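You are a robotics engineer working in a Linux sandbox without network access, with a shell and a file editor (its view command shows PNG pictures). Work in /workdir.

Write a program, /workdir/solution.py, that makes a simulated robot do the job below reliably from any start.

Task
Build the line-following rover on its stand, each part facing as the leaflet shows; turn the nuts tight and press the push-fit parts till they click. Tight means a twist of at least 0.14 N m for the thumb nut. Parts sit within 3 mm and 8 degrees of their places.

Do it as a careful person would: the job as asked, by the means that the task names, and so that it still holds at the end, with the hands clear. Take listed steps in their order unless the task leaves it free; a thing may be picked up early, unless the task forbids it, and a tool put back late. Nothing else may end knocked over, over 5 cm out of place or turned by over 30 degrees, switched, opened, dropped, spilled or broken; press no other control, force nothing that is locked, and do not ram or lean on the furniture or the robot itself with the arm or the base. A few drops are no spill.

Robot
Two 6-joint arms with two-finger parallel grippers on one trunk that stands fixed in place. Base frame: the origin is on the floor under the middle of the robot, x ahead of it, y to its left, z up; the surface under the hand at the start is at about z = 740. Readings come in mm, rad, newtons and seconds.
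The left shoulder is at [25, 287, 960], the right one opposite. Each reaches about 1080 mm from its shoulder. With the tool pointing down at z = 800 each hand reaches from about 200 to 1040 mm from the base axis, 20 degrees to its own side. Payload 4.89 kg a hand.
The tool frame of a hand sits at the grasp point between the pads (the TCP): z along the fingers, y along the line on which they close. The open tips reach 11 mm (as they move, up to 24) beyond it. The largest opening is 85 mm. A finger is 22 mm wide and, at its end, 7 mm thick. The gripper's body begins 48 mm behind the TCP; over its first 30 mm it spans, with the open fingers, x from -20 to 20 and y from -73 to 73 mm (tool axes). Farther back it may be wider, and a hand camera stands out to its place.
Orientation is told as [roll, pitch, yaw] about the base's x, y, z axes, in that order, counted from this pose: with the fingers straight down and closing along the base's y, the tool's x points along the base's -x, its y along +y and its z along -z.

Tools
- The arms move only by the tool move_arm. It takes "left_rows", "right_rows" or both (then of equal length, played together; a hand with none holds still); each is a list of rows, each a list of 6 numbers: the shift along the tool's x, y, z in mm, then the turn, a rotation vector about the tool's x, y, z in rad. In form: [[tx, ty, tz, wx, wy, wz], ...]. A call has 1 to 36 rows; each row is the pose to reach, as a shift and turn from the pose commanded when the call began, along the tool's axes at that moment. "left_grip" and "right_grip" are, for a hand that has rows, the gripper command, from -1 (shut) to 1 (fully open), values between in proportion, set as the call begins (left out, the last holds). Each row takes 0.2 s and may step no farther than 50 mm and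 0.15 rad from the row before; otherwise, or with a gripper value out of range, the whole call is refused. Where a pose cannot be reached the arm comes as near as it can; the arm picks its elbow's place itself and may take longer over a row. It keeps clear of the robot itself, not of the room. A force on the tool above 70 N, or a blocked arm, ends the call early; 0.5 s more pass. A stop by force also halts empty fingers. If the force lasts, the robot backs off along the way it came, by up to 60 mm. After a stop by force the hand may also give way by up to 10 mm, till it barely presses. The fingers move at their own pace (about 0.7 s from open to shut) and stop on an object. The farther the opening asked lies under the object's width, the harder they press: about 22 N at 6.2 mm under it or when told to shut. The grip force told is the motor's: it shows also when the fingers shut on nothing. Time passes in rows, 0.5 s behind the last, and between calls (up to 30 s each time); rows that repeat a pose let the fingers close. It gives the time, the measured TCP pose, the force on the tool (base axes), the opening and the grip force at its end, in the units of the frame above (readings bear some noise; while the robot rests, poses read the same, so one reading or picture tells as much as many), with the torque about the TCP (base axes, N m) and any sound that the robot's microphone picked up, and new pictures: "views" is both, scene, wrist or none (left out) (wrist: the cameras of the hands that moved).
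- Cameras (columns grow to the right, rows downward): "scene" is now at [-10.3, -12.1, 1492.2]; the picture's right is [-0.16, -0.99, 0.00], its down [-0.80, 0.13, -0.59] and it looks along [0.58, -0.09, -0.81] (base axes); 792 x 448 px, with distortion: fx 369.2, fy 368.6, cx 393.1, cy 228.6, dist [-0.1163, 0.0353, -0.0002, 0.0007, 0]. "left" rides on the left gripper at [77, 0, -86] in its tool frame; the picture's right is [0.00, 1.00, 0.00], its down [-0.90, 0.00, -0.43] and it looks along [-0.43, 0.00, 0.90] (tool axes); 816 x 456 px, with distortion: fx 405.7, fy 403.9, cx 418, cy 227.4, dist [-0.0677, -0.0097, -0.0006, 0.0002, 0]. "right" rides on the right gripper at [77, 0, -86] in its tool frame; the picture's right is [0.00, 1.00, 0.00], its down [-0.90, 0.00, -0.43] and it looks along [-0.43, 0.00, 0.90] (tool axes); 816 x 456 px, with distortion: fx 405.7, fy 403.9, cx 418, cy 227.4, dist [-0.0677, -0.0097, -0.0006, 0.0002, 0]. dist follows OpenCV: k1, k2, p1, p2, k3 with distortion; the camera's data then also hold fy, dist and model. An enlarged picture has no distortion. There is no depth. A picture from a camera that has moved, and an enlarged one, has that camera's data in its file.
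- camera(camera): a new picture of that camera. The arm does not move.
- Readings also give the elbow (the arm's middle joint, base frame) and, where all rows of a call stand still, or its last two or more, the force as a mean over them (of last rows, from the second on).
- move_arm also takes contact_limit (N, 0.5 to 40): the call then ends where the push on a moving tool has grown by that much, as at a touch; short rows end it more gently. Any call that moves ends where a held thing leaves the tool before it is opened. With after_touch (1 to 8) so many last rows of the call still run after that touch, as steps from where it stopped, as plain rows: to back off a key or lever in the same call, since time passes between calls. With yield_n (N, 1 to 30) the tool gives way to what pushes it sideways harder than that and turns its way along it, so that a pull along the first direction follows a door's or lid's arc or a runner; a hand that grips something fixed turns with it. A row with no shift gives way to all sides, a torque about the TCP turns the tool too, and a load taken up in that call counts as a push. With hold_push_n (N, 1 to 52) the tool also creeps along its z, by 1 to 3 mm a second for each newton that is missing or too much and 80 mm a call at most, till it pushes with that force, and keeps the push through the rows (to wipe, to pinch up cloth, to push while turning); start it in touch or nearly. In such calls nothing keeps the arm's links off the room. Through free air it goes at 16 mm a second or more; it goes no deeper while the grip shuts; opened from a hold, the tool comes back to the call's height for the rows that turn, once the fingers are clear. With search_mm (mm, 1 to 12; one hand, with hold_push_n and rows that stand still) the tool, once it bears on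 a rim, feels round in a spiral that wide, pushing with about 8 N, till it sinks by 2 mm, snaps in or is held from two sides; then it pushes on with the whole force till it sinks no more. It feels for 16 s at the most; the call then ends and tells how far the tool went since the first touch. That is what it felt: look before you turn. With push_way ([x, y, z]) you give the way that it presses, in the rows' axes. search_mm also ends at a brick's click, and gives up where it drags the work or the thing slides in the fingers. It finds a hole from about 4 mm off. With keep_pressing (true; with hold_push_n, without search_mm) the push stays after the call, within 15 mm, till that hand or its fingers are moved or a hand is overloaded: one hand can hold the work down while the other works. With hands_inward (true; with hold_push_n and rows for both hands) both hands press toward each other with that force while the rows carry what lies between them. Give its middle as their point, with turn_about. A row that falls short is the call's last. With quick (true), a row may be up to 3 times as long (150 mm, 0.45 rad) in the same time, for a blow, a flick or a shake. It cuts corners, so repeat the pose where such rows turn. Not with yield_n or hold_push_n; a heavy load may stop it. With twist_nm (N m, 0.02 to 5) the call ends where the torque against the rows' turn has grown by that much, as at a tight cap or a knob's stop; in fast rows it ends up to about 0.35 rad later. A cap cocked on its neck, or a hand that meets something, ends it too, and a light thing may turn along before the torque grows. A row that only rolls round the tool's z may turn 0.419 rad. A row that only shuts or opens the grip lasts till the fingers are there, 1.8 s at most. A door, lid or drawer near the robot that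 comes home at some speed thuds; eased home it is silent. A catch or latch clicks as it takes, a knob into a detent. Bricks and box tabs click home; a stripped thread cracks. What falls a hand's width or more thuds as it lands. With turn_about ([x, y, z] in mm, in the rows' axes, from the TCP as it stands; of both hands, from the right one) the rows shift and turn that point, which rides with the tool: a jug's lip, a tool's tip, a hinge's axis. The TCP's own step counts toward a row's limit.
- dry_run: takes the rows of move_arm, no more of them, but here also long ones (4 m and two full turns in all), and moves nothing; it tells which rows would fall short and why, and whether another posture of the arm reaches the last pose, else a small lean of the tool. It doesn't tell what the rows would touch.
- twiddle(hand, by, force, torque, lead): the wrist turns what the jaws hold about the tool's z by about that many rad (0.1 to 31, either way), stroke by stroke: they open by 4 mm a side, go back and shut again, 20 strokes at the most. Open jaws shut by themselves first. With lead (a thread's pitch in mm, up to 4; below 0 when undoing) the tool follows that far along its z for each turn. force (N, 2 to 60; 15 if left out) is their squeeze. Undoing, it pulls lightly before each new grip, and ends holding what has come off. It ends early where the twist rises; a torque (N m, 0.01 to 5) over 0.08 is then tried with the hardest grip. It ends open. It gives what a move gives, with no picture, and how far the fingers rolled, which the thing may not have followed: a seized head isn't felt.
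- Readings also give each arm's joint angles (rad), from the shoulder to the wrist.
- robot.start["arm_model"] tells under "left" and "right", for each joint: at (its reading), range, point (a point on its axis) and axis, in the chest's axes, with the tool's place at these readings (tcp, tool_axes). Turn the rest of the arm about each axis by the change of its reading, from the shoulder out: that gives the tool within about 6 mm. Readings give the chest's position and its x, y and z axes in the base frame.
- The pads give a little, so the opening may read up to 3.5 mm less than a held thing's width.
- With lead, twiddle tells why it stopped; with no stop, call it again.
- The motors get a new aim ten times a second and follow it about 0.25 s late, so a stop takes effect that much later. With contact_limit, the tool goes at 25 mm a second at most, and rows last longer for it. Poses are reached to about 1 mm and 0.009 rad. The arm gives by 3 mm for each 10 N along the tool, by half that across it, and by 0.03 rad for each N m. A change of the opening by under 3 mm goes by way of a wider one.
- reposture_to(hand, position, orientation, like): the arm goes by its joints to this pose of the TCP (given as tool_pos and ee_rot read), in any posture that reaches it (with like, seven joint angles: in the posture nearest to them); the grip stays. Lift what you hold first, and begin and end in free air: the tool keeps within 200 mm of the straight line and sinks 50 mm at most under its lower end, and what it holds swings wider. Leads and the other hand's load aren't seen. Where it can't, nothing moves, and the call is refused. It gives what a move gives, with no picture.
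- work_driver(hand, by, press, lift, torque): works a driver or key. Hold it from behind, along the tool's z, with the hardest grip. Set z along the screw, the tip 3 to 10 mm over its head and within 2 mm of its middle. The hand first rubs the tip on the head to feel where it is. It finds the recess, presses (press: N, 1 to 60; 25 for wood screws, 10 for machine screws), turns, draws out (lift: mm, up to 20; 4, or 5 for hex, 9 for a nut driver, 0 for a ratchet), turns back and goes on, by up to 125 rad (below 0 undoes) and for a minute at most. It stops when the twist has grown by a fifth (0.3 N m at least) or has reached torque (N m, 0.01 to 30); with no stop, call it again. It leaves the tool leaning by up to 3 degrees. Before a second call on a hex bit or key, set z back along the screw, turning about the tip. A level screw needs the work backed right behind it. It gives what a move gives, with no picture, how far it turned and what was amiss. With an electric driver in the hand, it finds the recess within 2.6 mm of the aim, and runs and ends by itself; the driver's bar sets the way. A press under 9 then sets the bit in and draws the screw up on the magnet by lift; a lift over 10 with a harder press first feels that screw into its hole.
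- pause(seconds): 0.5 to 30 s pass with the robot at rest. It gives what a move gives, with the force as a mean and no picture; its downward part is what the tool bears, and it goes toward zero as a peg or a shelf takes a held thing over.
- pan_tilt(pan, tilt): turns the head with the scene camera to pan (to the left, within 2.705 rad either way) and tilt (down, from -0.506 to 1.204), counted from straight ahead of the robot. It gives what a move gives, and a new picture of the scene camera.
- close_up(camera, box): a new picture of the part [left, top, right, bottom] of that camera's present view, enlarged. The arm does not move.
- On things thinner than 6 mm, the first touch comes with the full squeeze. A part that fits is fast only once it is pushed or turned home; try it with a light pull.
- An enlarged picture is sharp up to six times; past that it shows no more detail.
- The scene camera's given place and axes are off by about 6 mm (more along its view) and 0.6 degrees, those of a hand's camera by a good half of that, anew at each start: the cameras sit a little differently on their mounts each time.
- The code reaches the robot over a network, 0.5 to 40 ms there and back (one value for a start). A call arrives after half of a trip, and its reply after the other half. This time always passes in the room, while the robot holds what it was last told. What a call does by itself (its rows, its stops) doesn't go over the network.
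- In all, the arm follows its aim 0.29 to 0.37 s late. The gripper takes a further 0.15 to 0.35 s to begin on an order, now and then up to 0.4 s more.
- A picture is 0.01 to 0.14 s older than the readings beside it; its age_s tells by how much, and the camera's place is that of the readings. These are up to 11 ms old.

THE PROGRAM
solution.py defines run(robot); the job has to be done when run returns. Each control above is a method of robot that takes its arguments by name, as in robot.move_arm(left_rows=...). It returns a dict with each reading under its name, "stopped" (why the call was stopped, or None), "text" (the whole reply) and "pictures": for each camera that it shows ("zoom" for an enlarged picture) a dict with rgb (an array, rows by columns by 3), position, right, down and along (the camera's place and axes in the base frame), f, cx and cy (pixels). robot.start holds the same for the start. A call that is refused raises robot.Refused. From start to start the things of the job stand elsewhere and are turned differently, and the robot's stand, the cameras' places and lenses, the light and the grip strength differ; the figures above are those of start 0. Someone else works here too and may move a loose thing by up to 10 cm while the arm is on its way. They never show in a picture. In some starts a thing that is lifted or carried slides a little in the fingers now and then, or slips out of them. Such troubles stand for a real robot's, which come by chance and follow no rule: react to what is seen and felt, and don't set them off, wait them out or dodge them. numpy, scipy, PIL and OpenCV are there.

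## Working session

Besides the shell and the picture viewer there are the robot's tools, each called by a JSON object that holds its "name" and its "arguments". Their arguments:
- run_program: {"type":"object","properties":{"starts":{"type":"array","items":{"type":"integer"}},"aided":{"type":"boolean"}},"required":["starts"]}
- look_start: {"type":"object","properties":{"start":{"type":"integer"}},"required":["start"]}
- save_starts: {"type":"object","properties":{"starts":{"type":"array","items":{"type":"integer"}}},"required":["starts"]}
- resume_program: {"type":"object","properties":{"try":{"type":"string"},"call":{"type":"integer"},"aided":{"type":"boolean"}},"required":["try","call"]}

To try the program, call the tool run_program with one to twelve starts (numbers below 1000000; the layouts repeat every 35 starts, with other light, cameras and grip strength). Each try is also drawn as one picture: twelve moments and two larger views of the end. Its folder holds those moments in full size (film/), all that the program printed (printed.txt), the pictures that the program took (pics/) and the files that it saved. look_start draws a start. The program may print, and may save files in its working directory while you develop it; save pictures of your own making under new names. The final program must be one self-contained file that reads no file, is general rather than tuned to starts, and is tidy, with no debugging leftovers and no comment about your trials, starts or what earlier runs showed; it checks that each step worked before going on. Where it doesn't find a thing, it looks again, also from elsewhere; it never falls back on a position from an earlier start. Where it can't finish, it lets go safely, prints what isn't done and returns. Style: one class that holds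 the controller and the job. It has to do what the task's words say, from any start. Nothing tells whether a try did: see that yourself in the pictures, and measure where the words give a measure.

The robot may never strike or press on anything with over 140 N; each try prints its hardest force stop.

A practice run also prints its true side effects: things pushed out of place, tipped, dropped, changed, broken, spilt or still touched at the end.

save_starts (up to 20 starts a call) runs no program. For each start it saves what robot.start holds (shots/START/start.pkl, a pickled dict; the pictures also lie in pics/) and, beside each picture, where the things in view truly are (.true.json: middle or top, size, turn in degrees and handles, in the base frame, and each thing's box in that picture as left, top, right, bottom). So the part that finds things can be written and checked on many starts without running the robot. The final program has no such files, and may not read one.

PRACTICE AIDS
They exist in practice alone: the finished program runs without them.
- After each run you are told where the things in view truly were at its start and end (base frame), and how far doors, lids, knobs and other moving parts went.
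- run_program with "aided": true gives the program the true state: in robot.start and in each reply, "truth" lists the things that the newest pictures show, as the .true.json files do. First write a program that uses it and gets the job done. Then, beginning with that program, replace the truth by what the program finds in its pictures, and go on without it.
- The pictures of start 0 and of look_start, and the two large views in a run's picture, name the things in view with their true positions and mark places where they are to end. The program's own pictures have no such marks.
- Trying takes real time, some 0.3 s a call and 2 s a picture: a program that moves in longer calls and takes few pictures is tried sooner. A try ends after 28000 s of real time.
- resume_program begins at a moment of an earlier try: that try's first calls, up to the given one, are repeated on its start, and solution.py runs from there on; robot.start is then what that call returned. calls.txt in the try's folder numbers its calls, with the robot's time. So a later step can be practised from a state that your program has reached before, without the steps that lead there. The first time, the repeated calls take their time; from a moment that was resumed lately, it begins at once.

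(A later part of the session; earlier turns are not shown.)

View /workdir/tmp/m.png

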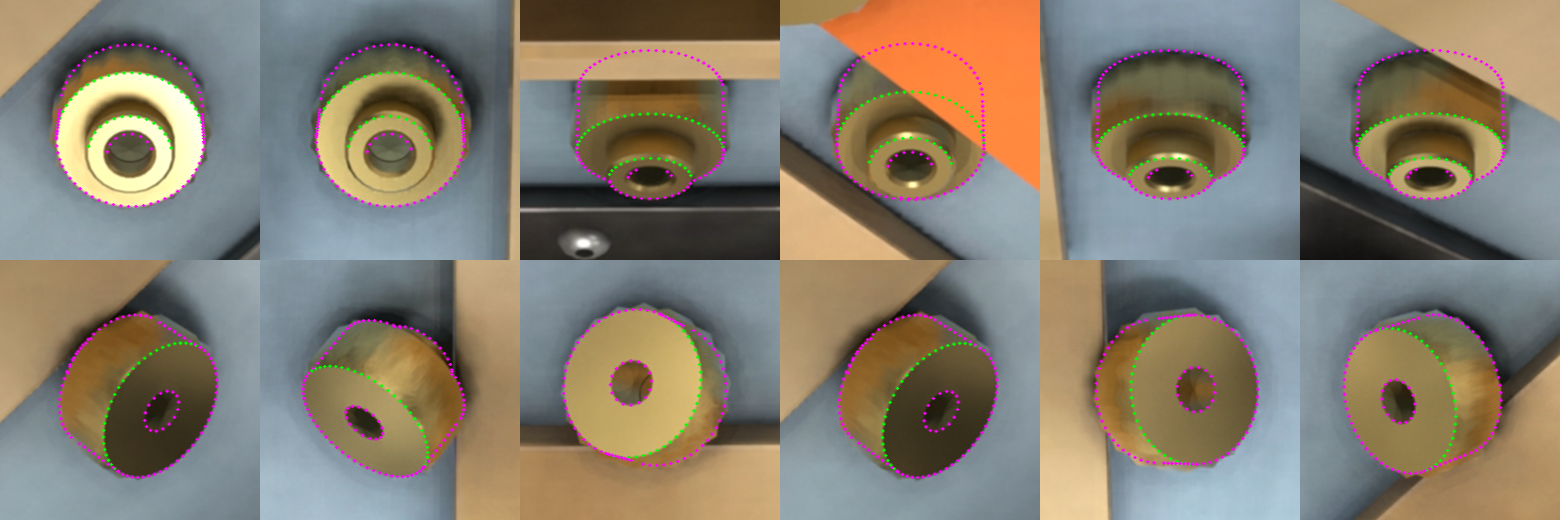

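```bash
cd /workdir && wc -l src/*.py && cat src/a_geom.py src/b_shape.py
```

```text
   63 src/a_geom.py
  149 src/b_shape.py
  172 src/c_parts.py
  146 src/d_arm.py
  427 src/e_vision.py
  871 src/f_job.py
 1828 total
"""Builds the line-following rover on its stand, step by step as the leaflet shows.

Lengths are in mm and angles in rad; a pose is a 4x4 matrix. The parts are found by
fitting their shapes to pictures, and seated by feel.
"""
import itertools
from types import SimpleNamespace as Record

import cv2
import numpy as np
from numpy.linalg import inv as inverse
from scipy.spatial.transform import Rotation

X, Y, Z = np.eye(3)


# ---------------------------------------------------------------- poses

def unit(v):
    v = np.asarray(v, float)
    return v / np.maximum(np.linalg.norm(v, axis=-1, keepdims=True), 1e-12)


def turn(vector):
    return Rotation.from_rotvec(vector).as_matrix()


def turn_vector(matrix):
    return Rotation.from_matrix(matrix).as_rotvec()


def pose(place=(0, 0, 0), axes=np.eye(3)):
    matrix = np.eye(4)
    matrix[:3, :3], matrix[:3, 3] = axes, place
    return matrix


def apply(matrix, points):
    return np.asarray(points, float) @ matrix[:3, :3].T + matrix[:3, 3]


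def shifted(matrix, shift):
    return pose(matrix[:3, 3] + shift, matrix[:3, :3])


def between(a, b):
    """The smallest turn that takes direction a to direction b."""
    a, b = unit(a), unit(b)
    axis = np.cross(a, b)
    if np.linalg.norm(axis) < 1e-6 and a @ b < 0:
        return turn(np.pi * unit(np.cross(a, X if abs(a[0]) < 0.9 else Y)))
    return turn(unit(axis) * np.arctan2(np.linalg.norm(axis), a @ b))


def gap(a, b):
    """Distance and angle between two poses."""
    return np.linalg.norm(a[:3, 3] - b[:3, 3]), np.linalg.norm(turn_vector(a[:3, :3].T @ b[:3, :3]))


def downward(yaw=0.0, lean=0.0):
    """Tool axes with the fingers down; a positive lean turns the hand camera toward the vertical."""
    return turn(Z * yaw) @ turn(Y * lean) @ np.diag([-1.0, 1.0, -1.0])


# ---------------------------------------------------------------- shapes

COLOURS = ['any', 'red', 'blue', 'green', 'purple', 'orange', 'amber', 'yellow', 'teal', 'white', 'black', 'metal',
           'brass', 'wood', 'table']
COLOUR = {name: i for i, name in enumerate(COLOURS)}


def box(colour, centre, size, rounding=0.0):
    return Record(colour=COLOUR[colour], centre=np.array(centre, float), half=np.array(size, float) / 2, axis=None,
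                  rounding=rounding)


def rod(colour, centre, axis, diameter, length, rounding=0.0):
    half = np.full(3, diameter / 2)
    half[axis] = length / 2
    return Record(colour=COLOUR[colour], centre=np.array(centre, float), half=half, axis=axis, rounding=rounding)


def frame(colour, centre, size, wall):
    """The four walls of a socket."""
    (x, y, z), (a, b, h) = centre, size
    return ([box(colour, (x, y + s * (b - wall) / 2, z), (a, wall, h)) for s in (1, -1)]
            + [box(colour, (x + s * (a - wall) / 2, y, z), (wall, b, h)) for s in (1, -1)])


def edges_of(solid, spacing):
    """Rows of (point, tangent, the two faces' normals, rounding) along a solid's edges; a rod's side has no faces."""
    rows, axes, r = [], np.eye(3), solid.rounding
    flat = int(np.argmin(solid.half)) if solid.half.min() < 0.2 else None

    def along(k):
        n = max(2, int(2 * solid.half[k] / spacing + 0.5))
        return ((np.arange(n) + 0.5) / n * 2 - 1) * (solid.half[k] - r)

    if solid.axis is None:
        for k, a, b in itertools.product(range(3), (1, -1), (1, -1)):
            i, j = (k + 1) % 3, (k + 2) % 3
            if k == flat or (i == flat and a < 0) or (j == flat and b < 0):
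                continue
            n1, n2 = a * axes[i], b * axes[j]
            core = solid.centre + n1 * (solid.half[i] - r) + n2 * (solid.half[j] - r)
            rows += [np.r_[core + t * axes[k], axes[k], n1, n2, r] for t in along(k)]
        return rows
    k, i, j = solid.axis, (solid.axis + 1) % 3, (solid.axis + 2) % 3
    n = max(12, 4 * int(np.pi * solid.half[i] / spacing / 2 + 0.5))
    for end, angle in itertools.product((1,) if flat == k else (1, -1), (np.arange(n) + 0.5) * 2 * np.pi / n):
        out = np.cos(angle) * axes[i] + np.sin(angle) * axes[j]
        core = solid.centre + end * axes[k] * (solid.half[k] - r) + out * (solid.half[i] - r)
        rows.append(np.r_[core, np.cross(axes[k], out), end * axes[k], out, r])
    if flat != k:
        rows += [np.r_[solid.centre + t * axes[k], s * axes[k], np.zeros(6), solid.half[i]]
                 for s in (1, -1) for t in along(k)]
    return rows


def shape(solids, spacing=2.0):
    """A body made of axis-aligned boxes and rods."""
    edges = [edges_of(solid, spacing) for solid in solids]
    centre, half = np.array([s.centre for s in solids]), np.array([s.half for s in solids])
    low, high = (centre - half).min(0), (centre + half).max(0)
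    return Record(solids=solids, spacing=spacing, skin=skin(solids, 1.5 * spacing), centre=centre, half=half, colour=np.array([s.colour for s in solids]),
                  edges=np.concatenate(edges), owner=np.repeat(np.arange(len(solids)), [len(e) for e in edges]),
                  low=low, high=high, corners=np.array(list(itertools.product(*zip(low, high)))))


def cast(body, origin, rays):
    """For each solid of the body and each ray, how far along the ray it is met (inf if not)."""
    rays = np.where(np.abs(rays) < 1e-9, 1e-9, rays).T
    origin = np.reshape(np.transpose(origin), (3, -1))
    slope = 1 / rays
    depth = np.empty((len(body.solids), rays.shape[1]))
    for n, solid in enumerate(body.solids):
        start = origin - solid.centre[:, None]
        if solid.axis is None:
            middle, reach = -start * slope, solid.half[:, None] * np.abs(slope)
            near, far = (middle - reach).max(0), (middle + reach).min(0)
        else:
            k, i, j = solid.axis, (solid.axis + 1) % 3, (solid.axis + 2) % 3
            a, b = rays[i] ** 2 + rays[j] ** 2, start[i] * rays[i] + start[j] * rays[j]
            square = b * b - a * (start[i] ** 2 + start[j] ** 2 - solid.half[i] ** 2)
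            root = np.sign(square) * np.sqrt(np.abs(square))
            middle, reach = -start[k] * slope[k], solid.half[k] * np.abs(slope[k])
            near, far = np.maximum((-b - root) / a, middle - reach), np.minimum((root - b) / a, middle + reach)
        depth[n] = np.where((near <= far) & (far > 0), near, np.inf)
    return depth


def outline(body, eye):
    """The edge points of a body that show from the eye, with outward directions and the colours on either side."""
    core, tangent, n1, n2, r = np.split(body.edges, [3, 6, 9, 12], axis=1)
    sight = unit(core - eye)
    facing1, facing2 = (n1 * sight).sum(1), (n2 * sight).sum(1)
    side = ~n1.any(1)
    crease = (facing1 < 0) & (facing2 < 0)
    out = unit(np.cross(tangent, sight))
    out *= np.where(((n1 + n2) * out).sum(1) < 0, -1, 1)[:, None]
    thin = body.half[body.owner].min(1) < 0.2
    out = np.where((thin & crease)[:, None], out * np.sign((np.where(
        body.half[body.owner].argmin(1)[:, None] == np.abs(n1).argmax(1)[:, None], n2, n1) * out).sum(1))[:, None], out)
    points = core + r * np.where(crease[:, None], (n1 + n2) * np.sqrt(0.5), out)
    crease &= ~thin
    index = np.nonzero(side | (facing1 < 0) | (facing2 < 0))[0]
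    offset = points[index] + 0.3 * out[index] * ~crease[index, None] - eye
    depth = cast(body, eye, unit(offset))
    depth[body.owner[index], np.arange(len(index))] = np.inf
    nearest, far = depth.min(0), np.linalg.norm(offset, axis=1)
    inner = body.colour[body.owner[index]]
    outer = np.where(crease[index], inner, np.where(np.isinf(nearest), 0, body.colour[depth.argmin(0)]))
    keep = (nearest > far - 0.6) & ((inner != outer) | (crease[index] & (nearest > far + 0.3)))
    index = index[keep]
    return Record(index=index, points=points[index], out=out[index], inner=inner[keep], outer=outer[keep],
                  crease=crease[index])


def skin(solids, spacing):
    """Points all over the surfaces of some solids."""
    points = []
    for solid in solids:
        lines = [np.linspace(-1, 1, int(2 * h / spacing) + 2) for h in solid.half]
        faces = [np.stack(np.meshgrid(*[[-1, 1] if i == k else line for i, line in enumerate(lines)]), -1).reshape(-1, 3)
                 for k in range(3)]
        grid = np.concatenate(faces)
        if solid.axis is not None:
            across = np.arange(3) != solid.axis
            grid[:, across] = unit(grid[:, across]) * np.abs(grid[:, across]).max(1, keepdims=True)
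        points.append(solid.centre + grid * solid.half)
    return np.concatenate(points)


def distance(solids, points):
    """How far each point lies outside the solids; inside it is negative."""
    nearest = np.full(len(points), np.inf)
    for solid in solids:
        offset = np.abs(points - solid.centre).T
        beyond = offset - solid.half[:, None]
        if solid.axis is not None:
            i, j = (solid.axis + 1) % 3, (solid.axis + 2) % 3
            beyond = np.stack([beyond[solid.axis], np.hypot(offset[i], offset[j]) - solid.half[i]])
        nearest = np.minimum(nearest, np.sqrt((np.maximum(beyond, 0) ** 2).sum(0)) + np.minimum(beyond.max(0), 0))
    return nearest


def moved(solids, place):
    """The same solids at a pose whose axes are square to theirs."""
    swap = np.abs(np.round(place[:3, :3]))
    return [Record(colour=s.colour, centre=apply(place, s.centre), half=swap @ s.half, rounding=s.rounding,
                   axis=None if s.axis is None else int(swap[:, s.axis].argmax())) for s in solids]
```

```bash
cd /workdir && cat src/c_parts.py src/d_arm.py
```

```text
# ---------------------------------------------------------------- the kit
# Every part is described as it sits on the finished rover: x to the back, y to the left, z up.

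UP, ALL_WAYS = [Z], [Z, -Z, X, -X, Y, -Y]
HALF_TURN = {name: pose(axes=turn(np.pi * axis)) for name, axis in zip('xyz', (X, Y, Z))}


def hold(centre, across, width, face, depth, aside=np.zeros(3)):
    """A way to grip: its middle, the line of closing, the width and the size of the face that the pads may touch.

    The fingers point at a spot `aside` from the middle, and at best their tips go `depth` past it.
    """
    lines = [np.linspace(-size / 2, size / 2, 11 if size else 1) for size in face]
    return Record(centre=centre + aside, across=across, width=width, depth=depth,
                  touch=np.array(list(itertools.product(*lines))) - aside)


def kind(name, solids, rests, holds=(), colour='any', spin=None, flip=None, engage=0.0, push=0.0, lean=0.55,
         spacing=2.0):
    """A sort of thing.

    It may rest with any of `rests` pointing up, looks the same when turned about axis `spin` or by half a turn
    about axis `flip`, first meets its seat `engage` short of home, and goes home with a force of `push` while the
    gripper leans by `lean` at most.
    """
    return Record(name=name, body=shape(solids, spacing), rests=[unit(up) for up in rests], holds=holds,
                  colour=COLOUR[colour], spin=spin, flips=[pose()] + ([HALF_TURN[flip]] if flip else []),
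                  engage=engage, push=push, lean=lean)


def motor(colour, side):
    solids = [box(colour, (-6, 0, 0), (43.6, 21.6, 22.1), 1), box('metal', (21.8, 0, 0), (12, 21.4, 22.2), 1.3),
              box('white', (-6.1, 0, 11.1), (36.1, 13, 0.1)), rod('brass', (11.9, side * 13.5, 0), 1, 8.8, 5.4),
              rod('metal', (11.9, side * 19.8, 0), 1, 4.95, 18, 0.5)]
    holds = [hold((x, 0, 0), Y, 21.6, (22, 0, 19), 2) for x in (-7.5, -15)]
    holds += [hold((-7.5, 0, 0), Z, 22, (22, 18, 0), 2), hold((0, 0, 0), X, 55.6, (0, 18, 19), 2)]
    return kind(colour + ' motor', solids, [Z, -Z, X, -X, side * Y, (0.4, -side * 0.9, 0)], holds, colour,
                engage=5, push=22)


RED_MOTOR, BLUE_MOTOR = motor('red', 1), motor('blue', -1)
WHEEL = kind('wheel', [rod('black', (0, 0, 0), 1, 56.2, 18, 3.2), rod('yellow', (0, 9, 0), 1, 44.1, 0.1),
                       rod('yellow', (0, -9, 0), 1, 44.1, 0.1), rod('yellow', (0, 8, 0), 1, 14, 6),
                       rod('black', (0, 11, 0), 1, 5.6, 0.1)],
             [Z, Y, -Y], [hold((0, y, 0), X, 56, (0, 8, 0), 6) for y in (-3, 3)], 'yellow',
             spin=1, engage=12.6, push=4.5, lean=0.85)
CELL = kind('cell', [rod('purple', (6.25, 0, 0), 0, 17.95, 52.5, 1.4), rod('red', (-25.75, 0, 0), 0, 17.95, 11.5, 1.4),
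                     rod('metal', (32.5, 0, 0), 0, 13.8, 0.1), rod('metal', (-31.8, 0, 0), 0, 6, 0.6)],
            [Z, X, -X], [hold((x, 0, 0), Y, 18, (30, 0, 0), 4.5) for x in (0, 12, -12)], 'purple',
            spin=0, engage=14, push=27)
SENSOR = kind('line sensor', [box('green', (0, 0, 0), (22, 16, 20.6), 2.1), rod('white', (0, 0, 10.7), 2, 5.85, 0.8)],
              ALL_WAYS, [hold((0, 0, 0), Y, 16, (18, 0, 17), 1), hold((0, 0, 0), X, 22, (0, 12, 17), 1),
                         hold((0, 0, 0.4), Z, 21, (4, 4, 0), 4)],
              'green', flip='z', engage=6, push=22)
SPACER = kind('spacer', [rod('white', (0, 0, 0), 2, 12, 29.7), rod('any', (0, 0, 14.85), 2, 5.65, 0.1),
                         rod('any', (0, 0, -14.85), 2, 5.65, 0.1)],
              [Z, X], [hold((0, 0, 5), Y, 12, (0, 0, 18), 4), hold((0, 0, -2), Y, 12, (0, 0, 24), 2)], 'white',
              spin=2, flip='x', engage=45, spacing=1.5)
DECK = kind('deck', [box('orange', (0, 0, -2), (99.8, 115.7, 4))]
            + frame('black', (20, 0, 2.95), (46.8, 56.7, 5.9), 2.5) + frame('black', (-36, 0, 5.9), (14.5, 24.7, 11.8), 2.4)
            + [rod('any', (x, side * y, 0), 2, 5.8, 0.1) for x, y in ((-38, 44), (38, 49)) for side in (1, -1)],
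            UP, [hold((20, 0, 3), Y, 57, (40, 0, 6), 2), hold((-36, 0, 6), Y, 25, (14, 0, 12), 4),
                 hold((20, 0, 3), X, 47, (0, 40, 6), 2), hold((-36, 0, 6), X, 15, (0, 24, 12), 4)], 'orange',
            engage=15, spacing=3.0)
NUT = kind('thumb nut', [rod('brass', (0, 0, 1.8), 2, 19.1, 9), rod('brass', (0, 0, -4.5), 2, 14.8, 3.6),
                         rod('any', (0, 0, 6.3), 2, 5.7, 0.1), rod('any', (0, 0, -6.3), 2, 5.7, 0.1)],
           [Z, -Z, X], [hold((0, 0, 1.8), Y, 21, (0, 0, 9), 0.5), hold((0, 0, 1.8), Y, 21, (0, 0, 9), 6, -9 * Z)],
           'brass', spin=2, engage=11, lean=0.05, spacing=1.5)
CONTROLLER = kind('controller', [box('teal', (0, 0, 0), (39.9, 49.7, 19.4), 2.2), box('white', (7, 0, 9.7), (13, 34, 0.1)),
                                 rod('green', (-11, 0, 10.2), 2, 7.7, 1)],
                  ALL_WAYS, [hold((0, 0, 0), Y, 50, (36, 0, 15), 1), hold((0, 0, 0), X, 40, (0, 46, 15), 1),
                             hold((0, 0, 0), Z, 19, (36, 46, 0), 1)], 'teal', engage=6, push=22)
SONAR = kind('sonar', [box('blue', (0, 0, 0), (12, 44, 25.2), 2), box('black', (0, 0, -18.7), (7.5, 17.8, 12.3), 0.6)]
             + [rod('metal', (-9.75, y, -0.15), 0, 16, 7.5, 0.5) for y in (12, -12)]
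             + [rod('black', (-13.5, y, -0.15), 0, 12.2, 0.1) for y in (12, -12)],
             ALL_WAYS, [hold((0, 0, 0), Y, 44, (10, 0, 22), 3), hold((-3.75, 0, 0), X, 19.5, (0, 22, 8), 4)],
             'blue', engage=12, push=22, lean=0.85)
MAST = kind('mast', [rod('metal', (0, 0, -33.5), 2, 8, 13, 0.6), rod('black', (0, 0, -3.7), 2, 13.6, 46.6, 0.8),
                     rod('amber', (0, 0, 27.2), 2, 21.8, 15.2, 0.7), rod('amber', (0, 0, 34.5), 2, 17.9, 11.5, 2.8)],
            [Z, (1, 0, -0.11)], [hold((0, 0, 27), Y, 22, (0, 0, 14), 6), hold((0, 0, 3), Y, 14, (0, 0, 24), 4)],
            'amber', spin=2, engage=12.5, push=22, lean=1.1)

STUDS = [(-53, 44), (-53, -44), (23, 49), (23, -49)]
CHASSIS = kind('chassis', [box('metal', (0, 0, -1.5), (199.6, 115.4, 3)), rod('black', (80.1, 0, 6.3), 2, 15.6, 12.6),
                           rod('any', (80.1, 0, 12.6), 2, 8.6, 0.1), box('black', (-7, 0, 1), (72.5, 59.6, 2))]
               + [box('black', (x, 0, 7.85), (2.7, 59.6, 15.7)) for x in (-41.9, 27.9)]
               + [rod('metal', (x, y, 22.4), 2, 4.8, 44.8, 0.5) for x, y in STUDS]
               + [solid for side, colour in ((1, 'red'), (-1, 'blue')) for solid in
                  frame('black', (67.1, side * 43, 2.45), (62.8, 28.7, 4.9), 2.7)
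                  + frame('black', (-83.1, side * 26, 2.95), (28.8, 22.8, 5.9), 2.7)
                  + [box(colour, (67.1, side * 43, 0.1), (53.8, 19.8, 0.1)), box('red', (-30.8, side * 17, 2.1), (12.3, 12.3, 0.1))]
                  + [box('black', (x, side * y, 5.6), (9.4, 2.65, 11.2)) for x in (-31, 17) for y in (6.1, 27.9)]],
               UP, colour='black', spacing=3.0)
STAND = kind('stand', [box('any', (0, 0, -30.5), (219, 150, 3)), box('any', (0, 0, -17), (208, 124, 27))], UP, spacing=3.0)
TABLE_BELOW_CHASSIS = 32.0


def board(side, fixtures):
    cradle = [box('wood', (55, -side * 89 + y, 4), (50, 3, 8)) for y in (13, -13)]
    return kind('board', [box('wood', (0, 0, -4), (220, 260, 8))] + cradle + fixtures, UP, colour='wood', spacing=3.0)


BOARDS = {1: board(1, [rod('wood', (63, y, 5), 2, 4.5, 10) for y in (-26, 16, 58, 100)]
                   + [box('wood', (-52, y, 2), (40, 3, 4)) for y in (-25, -6, 30, 49)]),
          -1: board(-1, [rod('wood', (-7, -51, 6), 2, 19, 12), rod('any', (-7, -51, 12), 2, 9, 0.1),
                         box('wood', (-75, -51, 4), (15, 25, 8))])}
DECK_REST = kind('deck rest', [box('wood', (0, y, 0), (89.5, 9.6, 11.6)) for y in (30, -30)]
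                 + [box('wood', (0, 0, -3.6), (11.6, 50.4, 4.4))], UP, colour='wood', flip='z', spacing=3.0)
LEAFLET = kind('leaflet', [box('white', (0, 0, 0), (3, 426, 303))], [(-0.5, 0, 0.866)], colour='white', spacing=8.0)


def seat(part, place, axes=np.eye(3), way=-Z, on='chassis'):
    """Where a part belongs on the chassis or on the deck, and the way it goes in."""
    return Record(kind=part, pose=pose(place, axes), way=way, on=on)


STEPS = ([seat(RED_MOTOR, (67.1, 43, 11.2)), seat(BLUE_MOTOR, (67.1, -43, 11.2)),
          seat(WHEEL, (79, 70.2, 11.2), turn(np.pi * Z), -Y), seat(WHEEL, (79, -70.2, 11.2), way=Y)]
         + [seat(CELL, (-7, y, 11)) for y in (17, -17)] + [seat(SENSOR, (-83.1, y, 10.1)) for y in (26, -26)]
         + [seat(SPACER, (x, y, 15)) for x, y in STUDS] + [seat(DECK, (-15, 0, 34))]
         + [seat(NUT, (x, y, 40.3)) for x, y in STUDS]
         + [seat(CONTROLLER, (20, 0, 9.5), on='deck'), seat(SONAR, (-36, 0, 24.9), on='deck'), seat(MAST, (80.1, 0, 40))])


def due(part):
    """How many clicks or tight twists it takes to make a part fast."""
    return int(part.push > 0 or part is NUT)


def look_alikes(part, place, step=np.pi / 12):
    """All the poses in which the part is the same as at this one."""
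    if part.spin is None:
        return [place @ flip for flip in part.flips]
    axis = np.eye(3)[part.spin]
    level = np.cross(Z, place[:3, part.spin]) @ place[:3, :3]
    if np.linalg.norm(level) > 0.05:
        place = place @ pose(axes=between(part.holds[0].across, level * np.sign(level @ part.holds[0].across + 1e-9)))
    return [place @ pose(axes=turn(axis * angle)) @ flip
            for flip in part.flips for angle in np.arange(0, 2 * np.pi - 1e-6, step)]


def difference(part, a, b):
    """Distance and angle between two poses of a part, its symmetry aside."""
    if part.spin is None:
        return min((gap(a @ flip, b) for flip in part.flips), key=lambda g: g[1])
    along = max((a @ flip)[:3, part.spin] @ b[:3, part.spin] for flip in part.flips)
    return gap(a, b)[0], np.arccos(np.clip(along, -1, 1))


def nearest_alike(part, place, like):
    """The look-alike of a pose that is turned least from another."""
    place = max((place @ flip for flip in part.flips), key=lambda p: -gap(p, like)[1] if part.spin is None
                else p[:3, part.spin] @ like[:3, part.spin])
    if part.spin is None:
        return place
    return pose(place[:3, 3], between(like[:3, part.spin], place[:3, part.spin]) @ like[:3, :3])


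def lowest(body, axes):
    """How far the body reaches below its origin when turned so."""
    return -(body.skin @ axes[2]).min()


def thing(part, place, share=1.0):
    """A thing of some kind at a pose in the room, and the share of evidence that there is for it."""
    return Record(kind=part, body=part.body, pose=place, share=share)


def size_of(body):
    return np.linalg.norm(body.skin, axis=1).max()


# ---------------------------------------------------------------- the arms

SIDE = {'left': 1, 'right': -1}
OPEN = 85.0
HAND_CAMERA = pose((77, 0, -86), np.array([[0, 1, 0], [-0.9026, 0, -0.4305], [-0.4305, 0, 0.9026]]).T)
WRIST_RANGE = 2.95


def tip(width):
    """How far the finger tips reach past the grasp point at an opening."""
    return np.sqrt(57.13 ** 2 - (37.57 - (OPEN - width) / 2) ** 2) - 32.74


def fingers(inner, outer=None):
    """The room that the fingers take at an opening, or while they move between two."""
    outer = inner if outer is None else outer
    end, start = tip(inner), tip(outer)

    def pair(half, near, far, top, bottom):
        near, far = inner / 2 + near, outer / 2 + far
        return [box('black', (0, side * (near + far) / 2, (start - top + end - bottom) / 2),
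                    (2 * half, far - near, end - bottom - start + top)) for side in (1, -1)]

    return pair(11, 0, 7.5, 38, 0) + pair(7, 7, 14, 42, 6) + pair(19.5, 0, 33, 55, 39)


def gripper(inner, outer):
    """The room that the whole gripper takes."""
    knee = tip(inner) - 52
    return fingers(inner, outer) + [
        box('black', (0, 0, (knee - 95) / 2), (40, 135 + 16 * outer / OPEN, knee + 95)),
        rod('black', (0, 0, -135), 2, 76, 110), box('black', (67, 0, -95.5), (58, 40, 35)),
        box('black', (-44, 0, -99), (22, 34, 42)), rod('black', (0, 0, -245), 2, 125, 120)]


def posture(hand, tool):
    """How the arm stands for a tool pose: the last joint's angle, the reach to spare, and points along the wrist."""
    mirror = np.array([1, -SIDE[hand], 1])
    across, closing, along, place = tool[:3].T * mirror
    shoulder = np.array([60, -420, 960])
    wrist = place - 242 * along - shoulder
    pan = np.arctan2(wrist[1], wrist[0]) - np.arcsin(134 / max(np.hypot(wrist[0], wrist[1]), 135))
    ahead, aside = np.array([[np.cos(pan), np.sin(pan), 0], [-np.sin(pan), np.cos(pan), 0]])
    link = unit((along @ ahead) * Z - along[2] * ahead)
    forearm_end = wrist - 100 * link - 134 * aside
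    reach = np.linalg.norm(forearm_end)
    spare = min(817 - reach, reach - 200, 400 * (0.85 - abs(along @ aside)), 400 * (0.9 - link[2]),
                wrist[0] - 190, 720 - wrist[1])
    joints = np.array([wrist, wrist - 100 * link, forearm_end])
    return Record(roll=np.arctan2(link @ closing, -link @ across), spare=spare, joints=(joints + shoulder) * mirror)


def reachable(hand, tool, spare=12):
    stance = posture(hand, tool)
    return stance.spare > spare and abs(stance.roll) < WRIST_RANGE and tool[1, 3] * SIDE[hand] > -280


def path(hand, start, end, stride=40.0):
    """Poses along the straight line between two, turning the way that the last joint allows."""
    swing = turn_vector(between(start[:3, 2], end[:3, 2]))
    first, last = posture(hand, start).roll, posture(hand, end).roll

    def at(share):
        tool = pose(start[:3, 3] + share * (end[:3, 3] - start[:3, 3]), turn(share * swing) @ start[:3, :3])
        return tool @ pose(axes=turn(Z * (first + share * (last - first) - posture(hand, tool).roll)))

    count = int(max(gap(start, end)[0] / stride, abs(last - first) / 0.13, np.linalg.norm(swing) / 0.13)) + 1
    while True:
        poses = [at(share) for share in np.arange(1, count) / count] + [end]
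        if count > 100 or all(gap(a, b)[1] < 0.135 for a, b in zip([start] + poses, poses)):
            return poses
        count += 1 + count // 5


def nearest(solids, place, points, most):
    """How near the points come to some solids at a pose, up to `most`."""
    local = place[:3, :3].T @ points.T - (place[:3, 3] @ place[:3, :3])[:, None]
    lows, highs = (np.array([s.centre + side * (s.half + max(most, 0)) for s in solids]) for side in (-1, 1))

    def within(low, high):
        return local[:, ((local > low[:, None]) & (local < high[:, None])).all(0)]

    local = within(lows.min(0), highs.max(0))
    for solid, low, high in zip(solids, lows, highs):
        if (close := within(low, high)).size:
            most = min(most, distance([solid], close.T).min())
    return most


def clearance(hand, tool, opening, points, floor, load=None, most=25):
    """How near the arm, with its fingers between two openings and with its load, comes to the points or the floor."""
    solids, joints = gripper(*opening), posture(hand, tool).joints
    bottom = tool[2, 3] + min(s.centre @ tool[2, :3] - s.half @ np.abs(tool[2, :3]) for s in solids)
    wrist_bottom = joints[:, 2].min() - 65
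    most = min(most, bottom - floor, wrist_bottom - floor)
    if load:
        place = tool @ load.pose
        load_bottom = apply(place, load.body.corners)[:, 2].min()
        most = nearest(load.body.solids, place, points[points[:, 2] > load_bottom - most], min(most, load_bottom - floor))
    high = points[points[:, 2] > wrist_bottom - most]
    most = min(most, np.linalg.norm(high[:, None] - joints, axis=2).min(initial=200) - 65)
    return nearest(solids, tool, points[points[:, 2] > bottom - most], most)


def grips(part):
    """The ways to hold a part that keep the gripper off it, each with the tool's pose in the part's frame and a cost."""
    found = []
    for rank, way in enumerate(part.holds):
        for sign, angle, less in itertools.product((1, -1), np.arange(24) * np.pi / 12, (0, 1.5, 3, 5, 7, 9)):
            across, depth = sign * way.across, way.depth - less
            along = turn(across * angle) @ np.roll(way.across, 1)
            axes = np.c_[np.cross(across, along), across, along]
            touch = way.touch @ axes
            bite = np.minimum(depth - touch[:, 2], 11 - np.abs(touch[:, 0])).max()
            tool = pose(way.centre + along * (depth - tip(way.width)), axes)
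            if bite >= 2 and nearest(gripper(way.width + 2, way.width + 8), tool, part.body.skin, 1) > 0.4:
                found.append(Record(tool=tool, width=way.width, cost=0.3 * rank + 0.15 * less + 0.5 * max(4 - bite, 0)))
    return found


def lean_of(tool):
    """How far the fingers point away from straight down."""
    return np.arccos(np.clip(-tool[..., 2, 2], -1, 1))


def slope_of(tool):
    """How far the line of closing is from level."""
    return np.abs(tool[..., 2, 1])


def cheapest(options, extra, patience=8):
    """The least total and its option among (cost, option) pairs.

    `extra` is slow, so it is asked only if need be, and only `patience` more times once an option works.
    """
    least, best = np.inf, None
    for cost, option in sorted(options, key=lambda pair: pair[0]):
        patience -= best is not None
        if cost >= least or patience < 0:
            break
        total = cost + extra(option)
        if total < least:
            least, best = total, option
    return least, best
```

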